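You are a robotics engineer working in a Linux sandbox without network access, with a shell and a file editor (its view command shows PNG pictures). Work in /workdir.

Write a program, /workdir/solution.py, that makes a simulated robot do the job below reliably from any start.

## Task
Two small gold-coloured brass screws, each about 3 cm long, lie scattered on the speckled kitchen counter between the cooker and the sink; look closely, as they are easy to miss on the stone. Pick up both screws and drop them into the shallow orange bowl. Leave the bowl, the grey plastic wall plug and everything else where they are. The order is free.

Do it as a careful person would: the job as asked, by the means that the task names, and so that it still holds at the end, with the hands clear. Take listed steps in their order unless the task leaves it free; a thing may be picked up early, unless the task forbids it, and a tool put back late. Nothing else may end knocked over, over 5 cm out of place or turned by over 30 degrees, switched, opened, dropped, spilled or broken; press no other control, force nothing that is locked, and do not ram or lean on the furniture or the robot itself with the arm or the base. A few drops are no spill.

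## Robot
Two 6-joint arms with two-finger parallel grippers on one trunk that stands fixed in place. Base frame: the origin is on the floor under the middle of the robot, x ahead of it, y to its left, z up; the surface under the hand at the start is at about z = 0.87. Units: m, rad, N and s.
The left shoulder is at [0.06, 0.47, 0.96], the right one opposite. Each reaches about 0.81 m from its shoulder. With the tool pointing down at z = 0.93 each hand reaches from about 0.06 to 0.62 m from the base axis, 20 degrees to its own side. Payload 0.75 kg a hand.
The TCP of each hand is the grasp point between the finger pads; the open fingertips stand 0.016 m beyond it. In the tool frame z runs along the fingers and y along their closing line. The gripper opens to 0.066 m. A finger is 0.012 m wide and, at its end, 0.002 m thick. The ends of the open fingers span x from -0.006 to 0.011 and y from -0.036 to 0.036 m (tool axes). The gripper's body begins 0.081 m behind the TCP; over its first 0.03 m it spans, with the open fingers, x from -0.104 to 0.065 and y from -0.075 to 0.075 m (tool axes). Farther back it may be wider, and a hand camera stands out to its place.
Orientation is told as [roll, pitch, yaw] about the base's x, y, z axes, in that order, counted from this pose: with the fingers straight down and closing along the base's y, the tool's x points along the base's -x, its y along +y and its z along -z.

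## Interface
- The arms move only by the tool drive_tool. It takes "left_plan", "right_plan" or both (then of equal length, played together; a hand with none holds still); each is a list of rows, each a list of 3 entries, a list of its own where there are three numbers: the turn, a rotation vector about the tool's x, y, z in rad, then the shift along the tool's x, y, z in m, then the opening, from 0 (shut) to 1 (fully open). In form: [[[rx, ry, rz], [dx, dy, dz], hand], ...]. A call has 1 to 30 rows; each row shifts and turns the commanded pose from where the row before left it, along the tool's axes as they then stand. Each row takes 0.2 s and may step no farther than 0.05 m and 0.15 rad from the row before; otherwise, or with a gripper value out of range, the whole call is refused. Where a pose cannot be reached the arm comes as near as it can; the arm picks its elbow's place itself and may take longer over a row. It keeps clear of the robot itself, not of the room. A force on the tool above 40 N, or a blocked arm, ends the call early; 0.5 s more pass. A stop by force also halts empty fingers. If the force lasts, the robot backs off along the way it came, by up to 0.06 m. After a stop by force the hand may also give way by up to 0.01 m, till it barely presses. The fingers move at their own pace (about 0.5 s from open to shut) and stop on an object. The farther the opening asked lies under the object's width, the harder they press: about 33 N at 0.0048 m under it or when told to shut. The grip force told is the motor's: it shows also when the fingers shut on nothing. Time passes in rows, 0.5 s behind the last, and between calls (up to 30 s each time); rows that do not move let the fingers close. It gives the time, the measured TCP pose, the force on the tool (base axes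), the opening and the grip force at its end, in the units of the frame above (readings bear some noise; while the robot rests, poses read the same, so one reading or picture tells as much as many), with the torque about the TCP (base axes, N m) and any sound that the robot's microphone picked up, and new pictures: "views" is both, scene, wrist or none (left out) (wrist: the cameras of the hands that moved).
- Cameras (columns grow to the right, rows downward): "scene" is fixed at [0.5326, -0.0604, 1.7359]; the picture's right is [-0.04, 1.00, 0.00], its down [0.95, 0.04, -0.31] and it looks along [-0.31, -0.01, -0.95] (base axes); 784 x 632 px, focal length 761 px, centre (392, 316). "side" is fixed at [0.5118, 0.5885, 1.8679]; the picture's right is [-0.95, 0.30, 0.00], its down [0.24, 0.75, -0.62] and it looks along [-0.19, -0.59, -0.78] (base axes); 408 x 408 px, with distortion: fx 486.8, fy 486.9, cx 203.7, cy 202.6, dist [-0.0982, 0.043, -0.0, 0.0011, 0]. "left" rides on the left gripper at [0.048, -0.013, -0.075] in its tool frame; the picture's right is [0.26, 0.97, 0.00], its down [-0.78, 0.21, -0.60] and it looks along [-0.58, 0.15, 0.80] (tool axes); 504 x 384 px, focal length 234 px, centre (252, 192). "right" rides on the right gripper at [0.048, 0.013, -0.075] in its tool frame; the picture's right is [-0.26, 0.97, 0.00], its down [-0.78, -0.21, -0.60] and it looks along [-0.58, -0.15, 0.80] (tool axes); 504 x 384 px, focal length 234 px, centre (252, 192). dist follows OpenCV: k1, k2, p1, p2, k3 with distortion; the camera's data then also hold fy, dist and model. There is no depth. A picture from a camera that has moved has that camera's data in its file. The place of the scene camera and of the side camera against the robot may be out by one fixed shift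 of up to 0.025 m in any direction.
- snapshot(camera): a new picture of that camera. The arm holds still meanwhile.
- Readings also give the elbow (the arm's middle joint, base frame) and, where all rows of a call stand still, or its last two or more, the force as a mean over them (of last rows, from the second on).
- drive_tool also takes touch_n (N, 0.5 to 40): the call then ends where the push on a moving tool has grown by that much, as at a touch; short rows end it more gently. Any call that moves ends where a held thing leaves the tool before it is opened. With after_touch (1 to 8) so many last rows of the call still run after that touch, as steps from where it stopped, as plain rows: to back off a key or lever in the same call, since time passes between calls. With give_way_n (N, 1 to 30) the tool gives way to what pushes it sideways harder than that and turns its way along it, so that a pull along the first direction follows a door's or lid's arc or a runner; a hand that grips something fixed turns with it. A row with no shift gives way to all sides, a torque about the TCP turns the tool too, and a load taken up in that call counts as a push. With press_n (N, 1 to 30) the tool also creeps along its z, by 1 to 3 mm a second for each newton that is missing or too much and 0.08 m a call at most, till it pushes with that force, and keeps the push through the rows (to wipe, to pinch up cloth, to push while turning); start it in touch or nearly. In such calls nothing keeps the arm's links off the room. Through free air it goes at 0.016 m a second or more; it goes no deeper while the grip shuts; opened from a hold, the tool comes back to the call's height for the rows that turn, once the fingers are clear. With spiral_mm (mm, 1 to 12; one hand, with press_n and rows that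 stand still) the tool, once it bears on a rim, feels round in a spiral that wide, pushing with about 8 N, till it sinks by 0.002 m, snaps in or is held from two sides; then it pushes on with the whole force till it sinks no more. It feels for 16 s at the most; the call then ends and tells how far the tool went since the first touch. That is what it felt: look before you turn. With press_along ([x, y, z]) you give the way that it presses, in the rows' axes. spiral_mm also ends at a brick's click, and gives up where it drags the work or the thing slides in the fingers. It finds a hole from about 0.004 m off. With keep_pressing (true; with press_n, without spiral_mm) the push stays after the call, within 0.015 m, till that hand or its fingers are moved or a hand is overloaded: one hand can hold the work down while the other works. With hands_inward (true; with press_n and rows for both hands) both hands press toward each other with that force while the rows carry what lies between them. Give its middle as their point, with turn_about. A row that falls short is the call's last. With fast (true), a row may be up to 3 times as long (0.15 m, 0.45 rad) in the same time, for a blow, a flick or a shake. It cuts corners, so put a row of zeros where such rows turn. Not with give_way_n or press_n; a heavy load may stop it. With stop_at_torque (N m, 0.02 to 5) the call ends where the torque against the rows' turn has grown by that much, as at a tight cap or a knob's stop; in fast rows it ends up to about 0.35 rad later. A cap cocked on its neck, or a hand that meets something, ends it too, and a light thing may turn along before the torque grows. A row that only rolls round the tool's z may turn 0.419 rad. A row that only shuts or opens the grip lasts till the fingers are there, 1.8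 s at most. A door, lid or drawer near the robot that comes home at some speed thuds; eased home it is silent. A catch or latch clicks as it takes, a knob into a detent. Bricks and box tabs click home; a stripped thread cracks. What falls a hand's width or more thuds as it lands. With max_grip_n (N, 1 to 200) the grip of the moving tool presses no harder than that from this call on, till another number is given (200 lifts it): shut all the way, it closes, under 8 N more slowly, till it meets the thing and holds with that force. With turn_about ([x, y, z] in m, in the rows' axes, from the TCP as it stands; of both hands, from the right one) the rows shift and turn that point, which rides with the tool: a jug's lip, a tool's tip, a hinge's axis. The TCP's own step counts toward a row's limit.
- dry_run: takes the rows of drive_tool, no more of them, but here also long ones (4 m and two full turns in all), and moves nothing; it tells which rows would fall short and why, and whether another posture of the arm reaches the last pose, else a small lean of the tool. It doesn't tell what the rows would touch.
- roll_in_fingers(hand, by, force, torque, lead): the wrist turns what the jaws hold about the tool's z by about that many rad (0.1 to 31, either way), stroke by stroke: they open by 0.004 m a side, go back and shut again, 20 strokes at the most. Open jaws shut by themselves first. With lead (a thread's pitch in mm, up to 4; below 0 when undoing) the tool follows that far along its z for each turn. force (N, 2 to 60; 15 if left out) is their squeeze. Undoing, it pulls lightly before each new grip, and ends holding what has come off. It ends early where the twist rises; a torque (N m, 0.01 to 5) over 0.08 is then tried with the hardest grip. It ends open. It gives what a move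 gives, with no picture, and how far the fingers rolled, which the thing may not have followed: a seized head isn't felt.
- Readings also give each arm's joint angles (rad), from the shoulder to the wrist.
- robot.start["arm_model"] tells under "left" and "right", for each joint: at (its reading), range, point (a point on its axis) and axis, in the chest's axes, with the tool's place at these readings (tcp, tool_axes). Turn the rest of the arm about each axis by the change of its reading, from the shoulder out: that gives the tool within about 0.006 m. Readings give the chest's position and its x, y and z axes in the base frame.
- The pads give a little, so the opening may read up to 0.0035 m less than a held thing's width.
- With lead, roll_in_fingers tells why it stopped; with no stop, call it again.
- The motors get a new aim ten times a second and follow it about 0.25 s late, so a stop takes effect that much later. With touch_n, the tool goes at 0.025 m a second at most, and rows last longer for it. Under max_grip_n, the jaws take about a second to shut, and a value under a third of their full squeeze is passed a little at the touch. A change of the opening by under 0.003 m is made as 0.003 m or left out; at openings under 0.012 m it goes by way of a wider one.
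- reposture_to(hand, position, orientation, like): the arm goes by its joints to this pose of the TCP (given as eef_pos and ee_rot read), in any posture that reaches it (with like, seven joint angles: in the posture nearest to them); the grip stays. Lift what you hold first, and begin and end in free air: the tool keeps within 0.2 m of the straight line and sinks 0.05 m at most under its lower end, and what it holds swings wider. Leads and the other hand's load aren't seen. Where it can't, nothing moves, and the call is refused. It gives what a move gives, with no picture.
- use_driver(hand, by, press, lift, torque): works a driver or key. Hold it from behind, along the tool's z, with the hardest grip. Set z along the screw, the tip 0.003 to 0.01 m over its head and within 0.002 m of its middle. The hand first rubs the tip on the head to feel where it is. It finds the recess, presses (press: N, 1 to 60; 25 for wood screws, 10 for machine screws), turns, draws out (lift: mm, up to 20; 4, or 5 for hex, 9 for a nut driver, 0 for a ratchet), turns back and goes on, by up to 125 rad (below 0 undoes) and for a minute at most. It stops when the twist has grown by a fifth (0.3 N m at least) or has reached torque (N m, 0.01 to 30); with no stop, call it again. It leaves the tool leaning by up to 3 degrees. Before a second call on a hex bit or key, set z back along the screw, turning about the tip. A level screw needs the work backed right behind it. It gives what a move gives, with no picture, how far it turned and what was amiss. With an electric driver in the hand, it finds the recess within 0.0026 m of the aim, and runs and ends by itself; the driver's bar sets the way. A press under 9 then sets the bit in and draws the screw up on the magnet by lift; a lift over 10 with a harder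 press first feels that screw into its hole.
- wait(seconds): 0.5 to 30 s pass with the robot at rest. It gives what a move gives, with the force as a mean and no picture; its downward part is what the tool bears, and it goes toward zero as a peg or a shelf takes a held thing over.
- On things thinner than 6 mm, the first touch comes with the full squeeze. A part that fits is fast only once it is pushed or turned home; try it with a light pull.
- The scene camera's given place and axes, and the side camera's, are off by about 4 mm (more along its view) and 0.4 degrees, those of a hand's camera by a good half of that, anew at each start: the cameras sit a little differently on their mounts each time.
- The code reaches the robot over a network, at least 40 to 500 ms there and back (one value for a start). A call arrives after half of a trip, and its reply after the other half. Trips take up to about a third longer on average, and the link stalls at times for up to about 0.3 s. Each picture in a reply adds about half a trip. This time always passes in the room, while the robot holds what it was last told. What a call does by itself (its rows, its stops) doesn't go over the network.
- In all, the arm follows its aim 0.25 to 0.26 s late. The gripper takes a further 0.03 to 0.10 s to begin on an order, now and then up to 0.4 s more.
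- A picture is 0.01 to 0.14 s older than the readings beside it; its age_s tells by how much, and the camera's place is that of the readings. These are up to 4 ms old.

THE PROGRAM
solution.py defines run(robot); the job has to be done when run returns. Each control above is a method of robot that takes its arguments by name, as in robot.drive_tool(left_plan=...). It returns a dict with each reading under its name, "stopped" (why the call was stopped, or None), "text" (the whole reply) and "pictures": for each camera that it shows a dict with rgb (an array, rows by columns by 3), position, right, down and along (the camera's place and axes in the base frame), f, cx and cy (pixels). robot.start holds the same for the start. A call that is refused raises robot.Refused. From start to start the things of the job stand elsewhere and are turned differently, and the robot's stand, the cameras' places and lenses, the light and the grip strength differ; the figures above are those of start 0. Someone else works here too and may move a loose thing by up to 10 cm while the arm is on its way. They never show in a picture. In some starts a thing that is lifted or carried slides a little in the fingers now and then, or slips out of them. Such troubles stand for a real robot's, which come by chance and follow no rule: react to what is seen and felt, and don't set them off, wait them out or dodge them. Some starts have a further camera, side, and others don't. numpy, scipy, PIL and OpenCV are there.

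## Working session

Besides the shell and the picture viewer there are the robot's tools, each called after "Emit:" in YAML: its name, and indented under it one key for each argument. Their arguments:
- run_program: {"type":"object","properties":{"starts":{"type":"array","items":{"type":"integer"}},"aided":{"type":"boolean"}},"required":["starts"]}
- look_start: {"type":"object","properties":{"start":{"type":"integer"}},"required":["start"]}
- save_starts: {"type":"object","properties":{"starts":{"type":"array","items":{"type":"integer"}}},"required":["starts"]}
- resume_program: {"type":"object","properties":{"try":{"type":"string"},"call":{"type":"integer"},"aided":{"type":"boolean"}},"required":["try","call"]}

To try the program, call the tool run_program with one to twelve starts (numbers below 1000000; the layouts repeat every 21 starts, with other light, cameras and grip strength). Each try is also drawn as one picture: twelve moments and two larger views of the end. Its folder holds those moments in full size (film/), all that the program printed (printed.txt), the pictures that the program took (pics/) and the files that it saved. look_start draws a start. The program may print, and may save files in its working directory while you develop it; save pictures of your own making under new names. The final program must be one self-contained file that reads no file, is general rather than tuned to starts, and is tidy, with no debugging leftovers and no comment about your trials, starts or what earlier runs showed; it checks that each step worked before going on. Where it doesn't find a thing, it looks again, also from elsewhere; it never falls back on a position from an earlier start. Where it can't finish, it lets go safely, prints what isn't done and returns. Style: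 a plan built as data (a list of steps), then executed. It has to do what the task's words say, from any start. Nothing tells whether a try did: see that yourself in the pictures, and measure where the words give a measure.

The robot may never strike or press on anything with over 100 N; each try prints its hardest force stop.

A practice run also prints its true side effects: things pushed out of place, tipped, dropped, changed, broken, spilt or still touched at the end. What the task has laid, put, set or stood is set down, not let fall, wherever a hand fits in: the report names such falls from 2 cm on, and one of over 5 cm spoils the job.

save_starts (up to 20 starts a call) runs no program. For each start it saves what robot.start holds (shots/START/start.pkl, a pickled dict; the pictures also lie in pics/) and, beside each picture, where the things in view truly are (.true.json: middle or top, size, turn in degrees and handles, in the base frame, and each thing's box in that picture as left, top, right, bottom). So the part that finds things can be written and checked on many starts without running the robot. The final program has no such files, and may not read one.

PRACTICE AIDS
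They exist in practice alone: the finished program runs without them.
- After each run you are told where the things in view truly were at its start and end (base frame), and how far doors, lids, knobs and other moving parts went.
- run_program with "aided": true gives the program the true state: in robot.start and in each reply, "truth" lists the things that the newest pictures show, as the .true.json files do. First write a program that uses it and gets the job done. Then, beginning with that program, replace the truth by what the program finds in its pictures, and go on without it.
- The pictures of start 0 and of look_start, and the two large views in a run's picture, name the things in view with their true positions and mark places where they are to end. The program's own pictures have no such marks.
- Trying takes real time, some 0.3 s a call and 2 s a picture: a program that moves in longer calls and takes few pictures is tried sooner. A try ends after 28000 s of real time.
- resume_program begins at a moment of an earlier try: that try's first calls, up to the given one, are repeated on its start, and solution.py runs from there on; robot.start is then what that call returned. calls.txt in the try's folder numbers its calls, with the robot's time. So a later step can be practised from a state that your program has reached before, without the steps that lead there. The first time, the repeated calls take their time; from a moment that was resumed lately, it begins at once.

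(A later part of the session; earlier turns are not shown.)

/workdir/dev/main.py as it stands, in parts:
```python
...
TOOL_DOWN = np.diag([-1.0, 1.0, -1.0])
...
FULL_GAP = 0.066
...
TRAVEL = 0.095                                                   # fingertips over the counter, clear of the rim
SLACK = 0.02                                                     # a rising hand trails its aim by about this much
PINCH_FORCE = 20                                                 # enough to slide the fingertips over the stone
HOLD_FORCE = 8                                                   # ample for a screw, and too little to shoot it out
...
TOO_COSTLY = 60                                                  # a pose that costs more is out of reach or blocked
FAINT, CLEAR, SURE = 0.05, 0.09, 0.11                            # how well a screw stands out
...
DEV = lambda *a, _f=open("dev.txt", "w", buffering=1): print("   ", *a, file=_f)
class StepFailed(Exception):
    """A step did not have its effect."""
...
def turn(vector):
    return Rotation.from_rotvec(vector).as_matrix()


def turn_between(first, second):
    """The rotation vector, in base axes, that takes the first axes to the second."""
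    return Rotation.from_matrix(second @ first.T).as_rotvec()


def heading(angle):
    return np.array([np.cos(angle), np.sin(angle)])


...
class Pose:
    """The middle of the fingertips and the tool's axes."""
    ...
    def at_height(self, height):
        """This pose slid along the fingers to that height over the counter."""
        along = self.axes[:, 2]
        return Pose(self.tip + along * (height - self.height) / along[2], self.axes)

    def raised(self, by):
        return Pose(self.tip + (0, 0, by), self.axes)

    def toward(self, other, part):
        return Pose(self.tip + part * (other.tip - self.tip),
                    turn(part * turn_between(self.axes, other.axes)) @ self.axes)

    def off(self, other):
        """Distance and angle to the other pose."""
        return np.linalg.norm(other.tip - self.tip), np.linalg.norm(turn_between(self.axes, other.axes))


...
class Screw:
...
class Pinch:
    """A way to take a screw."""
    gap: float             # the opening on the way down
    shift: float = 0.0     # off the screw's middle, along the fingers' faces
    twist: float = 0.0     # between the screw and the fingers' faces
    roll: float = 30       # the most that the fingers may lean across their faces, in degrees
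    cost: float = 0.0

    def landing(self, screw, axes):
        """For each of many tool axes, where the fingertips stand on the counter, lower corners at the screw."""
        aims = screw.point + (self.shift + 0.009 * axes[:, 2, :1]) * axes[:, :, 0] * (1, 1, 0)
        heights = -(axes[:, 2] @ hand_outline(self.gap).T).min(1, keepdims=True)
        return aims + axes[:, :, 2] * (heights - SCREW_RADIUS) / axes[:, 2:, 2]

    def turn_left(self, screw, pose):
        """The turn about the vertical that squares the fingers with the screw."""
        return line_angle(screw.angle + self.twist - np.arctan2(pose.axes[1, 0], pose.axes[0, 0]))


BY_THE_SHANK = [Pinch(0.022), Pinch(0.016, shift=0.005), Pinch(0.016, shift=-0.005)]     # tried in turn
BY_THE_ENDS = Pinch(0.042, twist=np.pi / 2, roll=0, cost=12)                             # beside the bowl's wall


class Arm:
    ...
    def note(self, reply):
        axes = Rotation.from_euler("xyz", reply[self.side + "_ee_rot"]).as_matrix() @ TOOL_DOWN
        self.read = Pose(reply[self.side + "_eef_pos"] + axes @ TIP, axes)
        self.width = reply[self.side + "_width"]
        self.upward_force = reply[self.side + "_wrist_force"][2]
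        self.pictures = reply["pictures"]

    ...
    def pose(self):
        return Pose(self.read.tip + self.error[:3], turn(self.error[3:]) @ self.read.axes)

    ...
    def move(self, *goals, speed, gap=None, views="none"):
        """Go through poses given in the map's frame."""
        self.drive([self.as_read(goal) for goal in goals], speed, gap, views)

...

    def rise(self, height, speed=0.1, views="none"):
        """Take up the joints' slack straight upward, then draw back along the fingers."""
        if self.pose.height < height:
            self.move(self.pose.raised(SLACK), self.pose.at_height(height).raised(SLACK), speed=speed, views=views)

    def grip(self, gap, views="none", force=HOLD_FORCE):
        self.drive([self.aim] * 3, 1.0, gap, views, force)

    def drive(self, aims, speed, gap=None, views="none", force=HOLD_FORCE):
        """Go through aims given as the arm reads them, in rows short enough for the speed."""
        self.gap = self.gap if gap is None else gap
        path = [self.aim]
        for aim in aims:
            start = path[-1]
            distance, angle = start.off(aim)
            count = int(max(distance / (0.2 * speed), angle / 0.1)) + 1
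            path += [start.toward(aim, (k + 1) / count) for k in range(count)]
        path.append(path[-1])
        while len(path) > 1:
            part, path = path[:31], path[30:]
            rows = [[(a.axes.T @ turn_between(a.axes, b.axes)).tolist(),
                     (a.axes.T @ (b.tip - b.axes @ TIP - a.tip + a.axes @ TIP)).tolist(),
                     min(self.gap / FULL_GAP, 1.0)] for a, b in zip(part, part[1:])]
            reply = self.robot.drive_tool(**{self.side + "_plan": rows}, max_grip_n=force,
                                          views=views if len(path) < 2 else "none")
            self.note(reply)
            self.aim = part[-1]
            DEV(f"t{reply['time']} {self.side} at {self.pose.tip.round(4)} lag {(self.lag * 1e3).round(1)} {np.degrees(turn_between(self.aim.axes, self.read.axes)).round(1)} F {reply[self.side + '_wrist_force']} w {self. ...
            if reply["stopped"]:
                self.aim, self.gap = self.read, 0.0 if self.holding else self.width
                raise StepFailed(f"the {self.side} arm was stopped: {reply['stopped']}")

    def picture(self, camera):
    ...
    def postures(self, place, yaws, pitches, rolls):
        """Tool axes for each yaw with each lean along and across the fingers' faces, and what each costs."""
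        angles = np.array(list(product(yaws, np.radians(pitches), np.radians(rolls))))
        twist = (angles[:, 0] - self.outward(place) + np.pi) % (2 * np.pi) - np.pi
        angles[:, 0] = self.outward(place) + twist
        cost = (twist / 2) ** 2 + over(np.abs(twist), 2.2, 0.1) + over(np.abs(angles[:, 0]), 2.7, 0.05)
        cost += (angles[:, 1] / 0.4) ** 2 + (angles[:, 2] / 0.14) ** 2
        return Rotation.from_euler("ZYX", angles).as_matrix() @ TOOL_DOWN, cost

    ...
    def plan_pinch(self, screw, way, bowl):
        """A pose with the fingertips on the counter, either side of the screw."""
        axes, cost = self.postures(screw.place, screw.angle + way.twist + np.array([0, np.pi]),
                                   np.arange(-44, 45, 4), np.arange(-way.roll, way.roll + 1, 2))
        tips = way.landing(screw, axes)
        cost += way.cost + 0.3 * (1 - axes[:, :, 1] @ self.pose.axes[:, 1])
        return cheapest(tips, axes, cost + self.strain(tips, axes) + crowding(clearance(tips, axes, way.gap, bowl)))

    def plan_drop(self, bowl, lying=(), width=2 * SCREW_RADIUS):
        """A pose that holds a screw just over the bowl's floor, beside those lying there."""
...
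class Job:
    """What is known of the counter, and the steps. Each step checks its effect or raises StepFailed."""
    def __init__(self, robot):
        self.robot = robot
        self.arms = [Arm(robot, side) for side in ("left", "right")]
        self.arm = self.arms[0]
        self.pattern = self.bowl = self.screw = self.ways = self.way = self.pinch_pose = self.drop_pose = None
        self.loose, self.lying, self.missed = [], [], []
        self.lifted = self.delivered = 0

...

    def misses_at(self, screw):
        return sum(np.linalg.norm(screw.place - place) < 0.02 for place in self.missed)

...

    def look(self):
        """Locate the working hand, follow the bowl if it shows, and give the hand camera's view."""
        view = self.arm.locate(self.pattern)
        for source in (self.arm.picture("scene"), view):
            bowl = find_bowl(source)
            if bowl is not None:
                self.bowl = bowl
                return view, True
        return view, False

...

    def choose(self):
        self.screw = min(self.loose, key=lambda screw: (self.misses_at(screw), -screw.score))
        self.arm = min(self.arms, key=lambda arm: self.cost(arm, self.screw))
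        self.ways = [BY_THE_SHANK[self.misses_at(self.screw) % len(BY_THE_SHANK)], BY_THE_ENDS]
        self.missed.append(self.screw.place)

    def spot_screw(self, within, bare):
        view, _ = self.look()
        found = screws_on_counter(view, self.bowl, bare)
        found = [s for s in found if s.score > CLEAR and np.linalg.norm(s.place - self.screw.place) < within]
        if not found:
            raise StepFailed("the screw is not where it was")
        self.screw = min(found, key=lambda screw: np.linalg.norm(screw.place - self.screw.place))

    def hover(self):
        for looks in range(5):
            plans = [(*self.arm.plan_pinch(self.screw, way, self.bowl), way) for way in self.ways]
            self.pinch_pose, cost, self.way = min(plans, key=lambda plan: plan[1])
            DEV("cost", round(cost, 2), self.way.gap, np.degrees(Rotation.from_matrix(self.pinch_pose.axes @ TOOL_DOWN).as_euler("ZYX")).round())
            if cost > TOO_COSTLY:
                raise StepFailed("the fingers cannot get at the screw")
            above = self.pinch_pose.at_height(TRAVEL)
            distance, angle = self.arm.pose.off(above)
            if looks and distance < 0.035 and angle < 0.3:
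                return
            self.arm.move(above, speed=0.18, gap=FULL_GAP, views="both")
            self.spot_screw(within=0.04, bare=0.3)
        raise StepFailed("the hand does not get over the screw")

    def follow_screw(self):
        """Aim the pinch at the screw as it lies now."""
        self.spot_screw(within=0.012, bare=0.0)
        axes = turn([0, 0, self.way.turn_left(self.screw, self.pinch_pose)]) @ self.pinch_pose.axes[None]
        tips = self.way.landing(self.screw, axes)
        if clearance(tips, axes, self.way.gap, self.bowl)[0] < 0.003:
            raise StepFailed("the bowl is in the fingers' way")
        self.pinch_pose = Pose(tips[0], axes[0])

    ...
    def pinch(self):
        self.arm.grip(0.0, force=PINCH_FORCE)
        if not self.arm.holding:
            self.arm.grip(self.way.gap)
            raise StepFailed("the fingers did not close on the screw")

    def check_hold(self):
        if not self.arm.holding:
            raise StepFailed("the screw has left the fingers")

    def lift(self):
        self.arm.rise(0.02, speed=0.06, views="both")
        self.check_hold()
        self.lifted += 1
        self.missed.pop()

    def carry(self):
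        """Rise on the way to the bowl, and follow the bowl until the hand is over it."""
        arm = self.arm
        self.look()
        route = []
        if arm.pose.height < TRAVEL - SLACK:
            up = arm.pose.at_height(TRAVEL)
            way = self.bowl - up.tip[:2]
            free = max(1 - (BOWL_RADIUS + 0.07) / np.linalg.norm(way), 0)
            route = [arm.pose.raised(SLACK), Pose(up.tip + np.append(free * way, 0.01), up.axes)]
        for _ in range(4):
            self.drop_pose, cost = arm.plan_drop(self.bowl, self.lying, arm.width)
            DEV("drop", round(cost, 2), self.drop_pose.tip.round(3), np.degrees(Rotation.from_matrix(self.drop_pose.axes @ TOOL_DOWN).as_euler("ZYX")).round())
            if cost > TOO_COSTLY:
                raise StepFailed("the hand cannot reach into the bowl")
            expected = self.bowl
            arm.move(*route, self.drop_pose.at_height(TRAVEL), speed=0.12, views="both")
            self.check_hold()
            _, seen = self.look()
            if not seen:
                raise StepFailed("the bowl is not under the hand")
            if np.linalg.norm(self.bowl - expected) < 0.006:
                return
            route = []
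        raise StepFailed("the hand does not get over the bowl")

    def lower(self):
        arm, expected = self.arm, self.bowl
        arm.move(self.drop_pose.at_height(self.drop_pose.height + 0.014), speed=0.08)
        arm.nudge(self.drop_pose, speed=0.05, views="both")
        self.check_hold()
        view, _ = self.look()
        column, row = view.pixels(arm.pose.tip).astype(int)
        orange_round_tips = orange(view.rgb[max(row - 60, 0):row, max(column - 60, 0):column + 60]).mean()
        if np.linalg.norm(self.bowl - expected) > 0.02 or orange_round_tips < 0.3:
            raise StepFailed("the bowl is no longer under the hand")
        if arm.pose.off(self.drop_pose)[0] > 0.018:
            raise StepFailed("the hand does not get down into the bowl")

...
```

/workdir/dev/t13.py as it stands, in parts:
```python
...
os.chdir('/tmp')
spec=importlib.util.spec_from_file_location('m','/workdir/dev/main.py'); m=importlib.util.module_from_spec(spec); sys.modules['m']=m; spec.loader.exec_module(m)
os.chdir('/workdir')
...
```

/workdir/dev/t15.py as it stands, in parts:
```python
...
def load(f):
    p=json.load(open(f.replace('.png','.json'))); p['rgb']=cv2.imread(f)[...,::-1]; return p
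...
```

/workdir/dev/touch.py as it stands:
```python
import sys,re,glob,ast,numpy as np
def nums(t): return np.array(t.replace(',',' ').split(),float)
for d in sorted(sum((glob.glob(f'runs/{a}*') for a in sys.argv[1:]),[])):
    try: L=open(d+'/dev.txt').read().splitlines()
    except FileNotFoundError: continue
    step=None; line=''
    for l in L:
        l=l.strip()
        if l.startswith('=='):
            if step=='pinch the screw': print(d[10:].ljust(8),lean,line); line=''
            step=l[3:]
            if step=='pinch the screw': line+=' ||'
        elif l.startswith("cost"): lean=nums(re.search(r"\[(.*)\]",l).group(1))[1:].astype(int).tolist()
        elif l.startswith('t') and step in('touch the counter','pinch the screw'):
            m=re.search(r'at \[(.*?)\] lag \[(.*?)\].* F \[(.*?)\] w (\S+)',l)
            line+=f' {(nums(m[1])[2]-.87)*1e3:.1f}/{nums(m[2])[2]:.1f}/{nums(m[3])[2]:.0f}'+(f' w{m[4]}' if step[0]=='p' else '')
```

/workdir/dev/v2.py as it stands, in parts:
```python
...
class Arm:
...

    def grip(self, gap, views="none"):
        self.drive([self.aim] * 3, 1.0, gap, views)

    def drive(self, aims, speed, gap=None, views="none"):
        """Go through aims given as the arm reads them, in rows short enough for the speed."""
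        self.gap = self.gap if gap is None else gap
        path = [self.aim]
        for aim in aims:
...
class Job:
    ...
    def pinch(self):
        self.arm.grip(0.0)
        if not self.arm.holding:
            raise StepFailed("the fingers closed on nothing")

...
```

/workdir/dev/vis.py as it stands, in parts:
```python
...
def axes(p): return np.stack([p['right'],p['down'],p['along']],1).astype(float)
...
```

```bash
cd /workdir && sed -i 's/elif l.startswith(.cost.): lean=.*/elif l.startswith("cost"): lean=nums(re.search(r"\\[(.*)\\]",l).group(1))[1:].astype(int).tolist()/' dev/touch.py && python dev/touch.py 017 | grep -v "\[0, 0\]" | sed -E 's/ +[-0-9.]+\/[-0-9.]+\/[-0-9]+( +[-0-9.]+\/[-0-9.]+\/[-0-9]+)*( [-0-9.]+\/[-0-9.]+\/[-0-9]+ [-0-9.]+\/[-0-9.]+\/[-0-9]+ \|\|)/ ..\2/'; echo; grep -v -E "^\s+(bars|in bowl|bowl|reg)" runs/017_start100/dev.txt | cut -c1-190 | grep -B9 "FAILED the left arm"; grep -v -E "^\s+(bars|in bowl|reg)" runs/017_start108/dev.txt | cut -c1-190 | grep -B7 -A7 "FAILED the left arm"
```

```text
tart100  [-12, 2] .. 1.6/10.7/17 1.7/5.8/7 || 1.3/5.5/5 w0.0059
tart100  [-28, 26] .. 10.1/8.8/5 7.8/1.5/-1 || 7.8/1.5/-1 w0.0 8.0/1.7/-2 w0.0218
tart100  [-12, 2] .. 1.2/8.1/15 1.2/3.1/6 || 1.1/3.0/4 w0.0059
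tart100  [-28, 28] .. 5.7/13.1/12 6.0/8.4/-0 || 4.6/6.9/7 w0.0051
tart101  [-12, 2] .. 1.2/9.4/14 1.3/4.5/5 || 0.9/4.1/3 w0.0059
tart101  [-8, -2] .. 2.4/11.6/13 2.4/6.6/7 || 2.3/6.5/2 w0.0059
tart101  [0, -22] .. 5.0/14.8/16 5.0/9.8/4 || 6.3/11.1/8 w0.0 7.5/12.3/0 w0.0221
tart101  [4, 20] .. 5.7/14.9/12 5.7/9.9/2 || 4.8/9.0/4 w0.0053
tart102  [-4, 0] .. 2.6/9.5/14 2.7/4.6/3 || 2.6/4.5/1 w0.0056
tart102  [-16, -4] .. 4.4/11.7/7 4.4/6.7/2 || 4.6/6.9/-1 w0.0056
tart102  [-16, -2] .. 3.8/4.4/6 3.8/-0.6/1 || 3.8/-0.6/6 w0.0056
tart105  [20, 30] .. 4.5/13.8/12 4.4/8.7/8 || 1.3/5.7/1 w0.0 4.5/8.9/1 w0.0215
tart105  [-24, -30] .. 7.4/11.5/11 7.4/6.5/4 || 6.2/5.3/2 w0.0 7.7/6.8/1 w0.0158
tart108  [-20, 0] .. 3.2/10.4/10 3.3/5.5/-0 || 3.3/5.5/4 w0.0059
tart108  [-20, 0] .. 3.1/9.5/6 3.1/4.5/2 || 3.4/4.8/7 w0.0056
tart108  [-40, 16] .. 8.0/13.8/8 7.9/8.7/4 || 7.2/8.1/4 w0.005
tart108  [8, 20] .. 3.2/11.9/14 3.2/6.9/3 || 2.8/6.5/8 w0.005
tart108  [4, 20] .. 3.2/14.8/13 3.2/9.8/3 || 4.5/11.1/9 w0.0 3.2/9.8/7 w0.0218
tart108  [-12, 18] .. 4.2/16.3/10 4.1/11.2/1 || 2.6/9.7/2 w0.005
tart110  [-16, 0] .. 3.4/12.0/11 3.4/7.0/1 || 3.5/7.1/4 w0.0056

    t174.2 left at [ 0.3678 -0.1496  0.8775] lag [-2.2 -2.3  8.9] [-0.3 -0.1 -0.4] F [-2.0, 1.8, 4.3] w 0.0152 g0.0 None []
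    t175.2 left at [ 0.3682 -0.1503  0.8757] lag [-1.9 -3.  10.1] [-0.4 -0.3 -0.5] F [6.0, -18.0, 10.2] w 0.0148 g0.0 None []
    t176.3 left at [ 0.3681 -0.1504  0.8757] lag [-1.9 -3.1 13.1] [-0.6 -0.5 -0.5] F [7.9, -22.7, 12.4] w 0.0148 g0.1 None []
    t177.3 left at [ 0.3676 -0.1495  0.876 ] lag [-2.5 -2.3  8.4] [-0.5 -0.3 -0.4] F [-12.4, 30.3, -0.3] w 0.0152 g0.1 None []
    miss 1.5 -0.0 0.4 h 6.0 / 7.0
    == pinch the screw
    t179.6 left at [ 0.3687 -0.1491  0.8746] lag [-1.4 -1.8  6.9] [-0.4 -0.6 -0.3] F [7.3, -20.1, 7.3] w 0.0051 g18.9 None []
    == lift it
    t181.4 left at [ 0.3601 -0.1418  0.8875] lag [  1.1  -1.  -22.5] [ 1.8  0.5 -0. ] F [-13.0, 31.8, -2.6] w 0.0055 g9.9 stopped in row 6 (left hand): the force on the tool passed its limit
    == FAILED the left arm was stopped: stopped in row 6 (left hand): the force on the tool passed its limit at 40 N (the readings are from after the stop); the commanded pose is now the mea
    t141.5 left at [ 0.4339 -0.0082  0.8728] lag [-0.9 -3.5  6.5] [-0.5 -0.5 -0.5] F [2.6, -8.2, 8.3] w 0.005 g19.5 None []
    == lift it
    t143.3 left at [ 0.4279 -0.0069  0.8906] lag [  0.8  -0.  -19.4] [ 1.4  0.8 -0.1] F [11.1, -17.8, -4.6] w 0.0053 g7.9 None []
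    == carry it over the bowl
    bowl [ 0.5359 -0.0209] sectors 34 out 0.00
    drop 3.7 [ 0.528 -0.029  0.899] [-46. -36.   0.]
    t147.5 left at [4.518e-01 4.000e-04 9.506e-01] lag [-42.7  -5.6 -14.4] [ 23.3  -5.4 -29.6] F [-3.9, 3.3, -2.6] w 0.0 g18.2 stopped in row 13 (left hand): the held thing left the tool; th
    == FAILED the left arm was stopped: stopped in row 13 (left hand): the held thing left the tool; the commanded pose is now the measured one
    == move the hands out of the view
    t149.0 left at [0.449  0.005  0.9664] lag [  2.    0.5 -18.6] [ 1.2  0.7 -0. ] F [8.3, -8.9, -3.5] w 0.0 g17.9 None []
    t152.8 left at [0.3012 0.4723 1.1229] lag [ 1.2  2.4 -7.1] [-1.1  0.7 -0.2] F [0.9, -1.2, -8.1] w 0.0655 g0.0 None []
    == look over the counter
    bowl [ 0.5357 -0.0209] sectors 36 out 0.00
    == choose a screw and a hand
    == TEST far
```

```bash
cd /workdir && cp dev/main.py dev/main_v4.py && python - <<'EOF'
p='dev/main.py'; s=open(p).read()
def rep(a,b,n=1):
    global s
    assert s.count(a)==n,(a,s.count(a))
    s=s.replace(a,b)
rep('''    def toward(self, other, part):
        return Pose(self.tip + part * (other.tip - self.tip),
                    turn(part * turn_between(self.axes, other.axes)) @ self.axes)
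''','''    def toward(self, other, part):
        """A pose on the way to the other: the fingers swing the shortest way while the hand rolls about them."""
        first, last = self.axes[:, 2], other.axes[:, 2]
        swing = np.cross(first, last) / np.sinc(np.arccos(min(first @ last, 1.0)) / np.pi)
        roll = turn_between(turn(swing) @ self.axes, other.axes) @ last
        return Pose(self.tip + part * (other.tip - self.tip), turn(part * swing) @ self.axes @ turn([0, 0, part * roll]))
''')
rep('''    """A way to take a screw."""
    gap: float             # the opening on the way down
    shift: float = 0.0     # off the screw's middle, along the fingers' faces
    twist: float = 0.0     # between the screw and the fingers' faces
    roll: float = 30       # the most that the fingers may lean across their faces, in degrees
    cost: float = 0.0
''','''    """A way to take a screw. Twisted fingers turn it as they close, or hold it by its ends."""
    gap: float             # the opening on the way down
    shift: float           # off the screw's middle, along the fingers' faces
    twist: float           # between the screw and the fingers' faces
    cost: float
''')
rep('''BY_THE_SHANK = [Pinch(0.022), Pinch(0.016, shift=0.005), Pinch(0.016, shift=-0.005)]     # tried in turn
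BY_THE_ENDS = Pinch(0.042, twist=np.pi / 2, roll=0, cost=12)                             # beside the bowl's wall
''','''PINCHES = [Pinch(0.022, 0.0, 0.0, 0),
           Pinch(0.016, 0.005, 0.0, 2), Pinch(0.016, -0.005, 0.0, 2),
           Pinch(0.024, 0.0, 0.5, 3), Pinch(0.024, 0.0, -0.5, 3),
           Pinch(0.034, 0.0, 0.95, 6), Pinch(0.034, 0.0, -0.95, 6),
           Pinch(0.042, 0.0, np.pi / 2, 6)]
''')
rep('''        """The turn about the vertical that squares the fingers with the screw."""''',
    '''        """The turn about the vertical that sets the fingers to the screw in this way."""''')
rep('''    def grip(self, gap, views="none", force=HOLD_FORCE):
        self.drive([self.aim] * 3, 1.0, gap, views, force)

    def drive(self, aims, speed, gap=None, views="none", force=HOLD_FORCE):
        """Go through aims given as the arm reads them, in rows short enough for the speed."""
''','''    def grip(self, gap, views="none"):
        self.drive([self.aim] * 3, 1.0, gap, views)

    def drive(self, aims, speed, gap=None, views="none"):
        """Go through aims given as the arm reads them, in rows short enough for the speed."""
        force = HOLD_FORCE if self.holding else PINCH_FORCE
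''')
rep('''            if reply["stopped"]:
                self.aim, self.gap = self.read, 0.0 if self.holding else self.width
                raise StepFailed(f"the {self.side} arm was stopped: {reply['stopped']}")
''','''            self.check_arrival(reply)

    def check_arrival(self, reply):
        """After a call that ended short of its aim, make the place reached the new aim, and fail."""
        if reply["stopped"]:
            self.aim, self.gap = self.read, 0.0 if self.holding else self.width
            raise StepFailed(f"the {self.side} arm was stopped: {reply['stopped']}")
        distance, angle = self.aim.off(self.read)
        if "out of reach" in reply["text"] or distance > 0.045 or angle > 0.12:
            self.aim = self.read
            self.note(self.robot.reposture_to(hand=self.side, position=reply[self.side + "_eef_pos"],
                                              orientation=reply[self.side + "_ee_rot"],
                                              like=reply[self.side + "_joint angles"]))
            DEV("resync", (self.lag * 1e3).round(1))
            raise StepFailed(f"the {self.side} hand fell short of where it was sent")
''')
rep('''        cost += (angles[:, 1] / 0.4) ** 2 + (angles[:, 2] / 0.14) ** 2
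''','''        cost += (angles[:, 1] / 0.4) ** 2
''')
rep('''                                   np.arange(-44, 45, 4), np.arange(-way.roll, way.roll + 1, 2))
        tips = way.landing(screw, axes)
        cost += way.cost + 0.3 * (1 - axes[:, :, 1] @ self.pose.axes[:, 1])
''','''                                   np.arange(-44, 45, 4), np.arange(-8, 9, 2))
        tips = way.landing(screw, axes)
        uneven = way.gap * axes[:, 2, 1]
        cost += way.cost + (uneven / 0.0025) ** 2 + 0.3 * (1 - axes[:, :, 1] @ self.pose.axes[:, 1])
''')
rep("self.screw = self.ways = self.way = self.pinch_pose","self.screw = self.way = self.pinch_pose")
rep("self.loose, self.lying, self.missed = [], [], []","self.loose, self.lying, self.tries = [], [], []")
a=s.index("    def misses_at("); b=s.index("    def look(self)")
s=s[:a]+'''    def tried(self, screw):
        """The ways in which a screw at this place has been tried."""
        return [way for place, way in self.tries if np.linalg.norm(screw.place - place) < 0.02]

    def best_pinch(self, arm, screw, ways, tried=()):
        """The pose, cost and way of the best pinch, with a liking for ways not tried yet."""
        plans = [(*arm.plan_pinch(screw, way, self.bowl), way) for way in ways]
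        return min(plans, key=lambda plan: plan[1] + 10 * tried.count(plan[2]))

    def cost(self, arm, screw):
        return self.best_pinch(arm, screw, PINCHES)[1] + arm.plan_drop(self.bowl)[1]

    def worth_fetching(self, screws):
        screws = [screw for screw in screws if len(self.tried(screw)) < (6 if screw.score > CLEAR else 1)]
        return [screw for screw in screws if any(self.cost(arm, screw) < TOO_COSTLY for arm in self.arms)]

'''+s[b:]
a=s.index("    def choose("); b=s.index("    def spot_screw(")
s=s[:a]+'''    def choose(self):
        self.screw = min(self.loose, key=lambda screw: (len(self.tried(screw)), -screw.score))
        self.arm = min(self.arms, key=lambda arm: self.cost(arm, self.screw))

'''+s[b:]
a=s.index("    def hover("); b=s.index("    def follow_screw(")
s=s[:a]+'''    def hover(self):
        """Plan the pinch anew from each closer look, until the hand stands over it."""
        place, tried = self.screw.place, self.tried(self.screw)
        self.tries.append((place, None))
        for looks in range(5):
            ways = PINCHES if looks < 2 else [self.way]
            self.pinch_pose, cost, self.way = self.best_pinch(self.arm, self.screw, ways, tried)
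            self.tries[-1] = (place, self.way)
            DEV("cost", round(cost, 2), self.way.gap, round(self.way.twist, 2), np.degrees(Rotation.from_matrix(self.pinch_pose.axes @ TOOL_DOWN).as_euler("ZYX")).round())
            if cost > TOO_COSTLY:
                raise StepFailed("the fingers cannot get at the screw")
            above = self.pinch_pose.at_height(TRAVEL)
            distance, angle = self.arm.pose.off(above)
            if looks and distance < 0.035 and angle < 0.3:
                return
            self.arm.move(above, speed=0.18, gap=FULL_GAP, views="both")
            self.spot_screw(within=0.04, bare=0.3)
        raise StepFailed("the hand does not get over the screw")

'''+s[b:]
rep("self.arm.grip(0.0, force=PINCH_FORCE)","self.arm.grip(0.0)")
rep('''            raise StepFailed("the fingers did not close on the screw")
''','''            raise StepFailed("the fingers did not close on the screw")
        self.lifted += 1
''')
rep('''        self.arm.rise(0.02, speed=0.06, views="both")
        self.check_hold()
        self.lifted += 1
        self.missed.pop()
''','''        self.arm.rise(0.02, speed=0.06, views="both")
        self.check_hold()
''')
a=s.index("    def carry("); b=s.index("    def lower(")
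s=s[:a]+'''    def carry(self):
        """Rise clear of the rim, and follow the bowl until the hand is over it."""
        arm = self.arm
        self.look()
        route = arm.way_up(TRAVEL)
        for _ in range(4):
            self.drop_pose, cost = arm.plan_drop(self.bowl, self.lying, arm.width)
            DEV("drop", round(cost, 2), self.drop_pose.tip.round(3), np.degrees(Rotation.from_matrix(self.drop_pose.axes @ TOOL_DOWN).as_euler("ZYX")).round())
            if cost > TOO_COSTLY:
                raise StepFailed("the hand cannot reach into the bowl")
            expected = self.bowl
            arm.move(*route, self.drop_pose.at_height(TRAVEL), speed=0.12, views="both")
            self.check_hold()
            _, seen = self.look()
            if not seen:
                raise StepFailed("the bowl is not under the hand")
            if np.linalg.norm(self.bowl - expected) < 0.006:
                return
            route = []
        raise StepFailed("the hand does not get over the bowl")

'''+s[b:]
rep('''    def rise(self, height, speed=0.1, views="none"):
        """Take up the joints' slack straight upward, then draw back along the fingers."""
        if self.pose.height < height:
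            self.move(self.pose.raised(SLACK), self.pose.at_height(height).raised(SLACK), speed=speed, views=views)
''','''    def way_up(self, height):
        """Poses that take up the joints' slack straight upward, then draw back along the fingers."""
        return [self.pose.raised(SLACK), self.pose.at_height(max(height, self.pose.height)).raised(SLACK)]

    def rise(self, height, speed=0.1, views="none"):
        if self.pose.height < height:
            self.move(*self.way_up(height), speed=speed, views=views)
''')
open(p,'w').write(s)
EOF
cat > dev/t14.py <<'EOF'
import sys,pickle,numpy as np,importlib.util,os,time
os.chdir('/tmp')
spec=importlib.util.spec_from_file_location('m','/workdir/dev/main.py'); m=importlib.util.module_from_spec(spec); sys.modules['m']=m; spec.loader.exec_module(m)
os.chdir('/workdir')
from scipy.spatial.transform import Rotation
class R: start=pickle.load(open('shots/0/start.pkl','rb'))
job=m.Job(R); arms=job.arms
def e(p): return np.degrees(Rotation.from_matrix(p.axes@m.TOOL_DOWN).as_euler('ZYX')).round().astype(int)
def show(s):
    p,c,w=min((job.best_pinch(a,s,m.PINCHES) for a in arms),key=lambda t:t[1])
    return f'{w.gap*1e3:.0f}/{np.degrees(w.twist):3.0f} c{c:4.1f} {e(p)[1]:3d} {e(p)[2]:2d}'
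job.bowl=np.array([0.9,0.9])
for x,y in ((0.3,0),(0.35,0),(0.37,0.03),(0.45,0),(0.55,0),(0.6,0.1)):
    print(x,y,' | '.join(show(m.Screw(np.array([x,y]),np.radians(a),1)) for a in range(0,180,30)))
job.bowl=bowl=np.array([0.5,0.06])
for d in (180,90,45):
  print('side',d)
  for r in (0.065,0.07,0.08,0.09,0.1,0.115):
    print('  ',r,' | '.join(show(m.Screw(bowl+r*m.heading(np.radians(d)),np.radians(d+rel),1)) for rel in (0,20,45,70,90)))
t=time.time(); job.cost(arms[0],m.Screw(np.array([.3,.1]),0,1)); print('time',time.time()-t)
# reach margin along the carry
rng=np.random.default_rng(0); worst=[]
for _ in range(150):
    job.bowl=np.array([rng.uniform(.38,.68),rng.uniform(-.1,.25)]); s=m.Screw(np.array([rng.uniform(.27,.55),rng.uniform(-.1,.3)]),rng.uniform(0,3.14),1)
    if np.linalg.norm(s.place-job.bowl)<.07: continue
    a=min(arms,key=lambda a:job.cost(a,s))
    if job.cost(a,s)>60: continue
    up=job.best_pinch(a,s,m.PINCHES)[0].at_height(m.TRAVEL).raised(m.SLACK); d=a.plan_drop(job.bowl)[0].at_height(m.TRAVEL)
    ps=[up.toward(d,k/20) for k in range(21)]
    assert max(ps[-1].off(d))<1e-6 and max(ps[0].off(up))<1e-6
    mg=[a.stretch-np.linalg.norm(p.tip-a.hand_length*p.axes[:,2]-a.shoulder) for p in ps]
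    worst.append((min(mg),min(mg[0],mg[-1]),max(x.off(y)[1] for x,y in zip(ps,ps[1:]))*20/max(up.off(d)[1],1e-3)))
w=np.array(worst); print(len(w),'min margin mm',np.sort(w[:,0])[:6].round(3)*1e3,'dip',(w[:,1]-w[:,0]).max()*1e3,'angle ratio',w[:,2].max())
EOF
python dev/t14.py
```

```text
0.3 0 22/  0 c 0.4  -4  0 | 22/  0 c 0.2  -4  0 | 22/  0 c 0.2  -4  0 | 22/  0 c 0.4  -4  0 | 22/  0 c 0.2  -4  0 | 22/  0 c 0.2  -4  0
0.35 0 22/  0 c 0.6 -12  2 | 22/  0 c 0.2  -8  0 | 22/  0 c 0.3  -8  0 | 22/  0 c 0.5  -8  0 | 22/  0 c 0.3  -8  0 | 22/  0 c 0.2  -8  0
0.37 0.03 22/  0 c 0.4  -8  0 | 22/  0 c 0.6 -16  0 | 22/  0 c 0.6 -16  0 | 22/  0 c 0.5  -8  0 | 22/  0 c 0.2  -4  0 | 22/  0 c 0.2  -4  0
0.45 0 22/  0 c 1.6 -24 -2 | 22/  0 c 0.8 -20  0 | 22/  0 c 0.9 -20  0 | 22/  0 c 1.4 -20  2 | 22/  0 c 0.9 -20  0 | 22/  0 c 0.8 -20  0
0.55 0 22/  0 c 4.6 -44 -8 | 22/  0 c 2.7 -36  2 | 22/  0 c 2.9 -36 -2 | 22/  0 c 5.1 -44  8 | 22/  0 c 2.9 -36  2 | 22/  0 c 2.7 -36 -2
0.6 0.1 22/  0 c 2.5 -32 -4 | 24/-29 c 5.6 -32 -4 | 42/ 90 c 7.8 -28  0 | 22/  0 c 4.7 -40  8 | 22/  0 c 2.2 -32  2 | 22/  0 c 1.8 -28  0
side 180
   0.065 16/  0 c 9.5 -44  2 | 24/-29 c88.7 -44  8 | 34/-54 c60.7 -44  8 | 34/-54 c166.8 -44 -8 | 42/ 90 c12.9 -44  0
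   0.07 22/  0 c 5.9 -44  0 | 16/  0 c 9.8 -44 -8 | 34/-54 c13.3 -44  2 | 34/-54 c19.7 -44 -8 | 42/ 90 c10.1 -40  0
   0.08 22/  0 c 2.2 -32  0 | 22/  0 c 4.6 -44 -4 | 24/-29 c 7.2 -44 -2 | 34/-54 c10.0 -40  0 | 42/ 90 c 7.3 -20  0
   0.09 22/  0 c 0.7 -16  0 | 22/  0 c 2.2 -32  0 | 22/  0 c 4.5 -44 -6 | 24/-29 c 7.3 -44 -4 | 42/ 90 c 6.3  -8  0
   0.1 22/  0 c 0.3  -4  0 | 22/  0 c 1.2 -20  0 | 22/  0 c 2.8 -36 -2 | 22/  0 c 5.4 -44 -8 | 42/ 90 c 6.3  -4  0
   0.115 22/  0 c 0.2  -4  0 | 22/  0 c 0.4  -4  0 | 22/  0 c 1.0 -20  0 | 22/  0 c 1.6 -20 -4 | 22/  0 c 1.9  -4  6
side 90
   0.065 16/  0 c 9.8 -44  2 | 24/-29 c89.2 -44  8 | 34/-54 c61.1 -44  8 | 34/-54 c166.9 -44 -8 | 42/ 90 c13.2 -44  0
   0.07 22/  0 c 6.3 -44  0 | 16/  0 c10.0 -44 -8 | 34/-54 c13.8 -44  2 | 34/-54 c19.7 -44 -8 | 42/ 90 c10.4 -40  0
   0.08 22/  0 c 2.6 -32  0 | 22/  0 c 4.7 -44 -4 | 24/-29 c 7.4 -44 -2 | 34/-54 c10.2 -40  0 | 42/ 90 c 7.7 -20  0
   0.09 22/  0 c 1.0 -16  0 | 22/  0 c 2.3 -32  0 | 22/  0 c 4.6 -44 -6 | 24/-29 c 7.3 -44 -4 | 42/ 90 c 6.7  -8  0
   0.1 22/  0 c 0.7  -8  0 | 22/  0 c 1.1 -20  0 | 22/  0 c 2.8 -36 -2 | 22/  0 c 5.3 -44 -8 | 42/ 90 c 6.7  -8  0
   0.115 22/  0 c 0.6  -4  0 | 22/  0 c 0.3  -4  0 | 22/  0 c 0.7 -16 -2 | 22/  0 c 1.4 -20 -4 | 22/  0 c 1.6  -4 -6
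side 45
   0.065 24/-29 c171.5 -24 -4 | 24/ 29 c171.5 -24  2 | 22/  0 c168.7 -24  4 | 22/  0 c167.8 -20  0 | 22/  0 c167.6 -16  2
   0.07 24/-29 c171.5 -24 -4 | 16/  0 c29.5 -44  6 | 24/-29 c80.4 -44  8 | 34/-54 c55.3 -44  8 | 22/  0 c167.6 -16  2
   0.08 24/ 29 c12.5 -44  4 | 22/  0 c 9.4 -44  8 | 16/  0 c10.0 -44 -6 | 24/-29 c26.8 -44 -8 | 34/-54 c37.7 -44 -4
   0.09 24/ 29 c 8.1 -40  6 | 24/ 29 c 8.9 -44 -6 | 22/  0 c 5.2 -44 -4 | 24/-29 c 8.0 -44 -2 | 34/-54 c11.2 -44  2
   0.1 24/ 29 c 7.6 -36  8 | 24/ 29 c 6.7 -40 -2 | 22/  0 c 3.5 -36  0 | 22/  0 c 5.5 -44 -8 | 24/-29 c 7.8 -44 -6
   0.115 34/ 54 c 8.3 -28  0 | 24/ 29 c 5.3 -28  4 | 22/  0 c 2.5 -28  4 | 22/  0 c 1.8 -24 -2 | 22/  0 c 2.1 -20 -6
time 0.15901494026184082
139 min margin mm [-4.  5. 18. 29. 30. 30.] dip 0.0 angle ratio 1.0235780332499507
```

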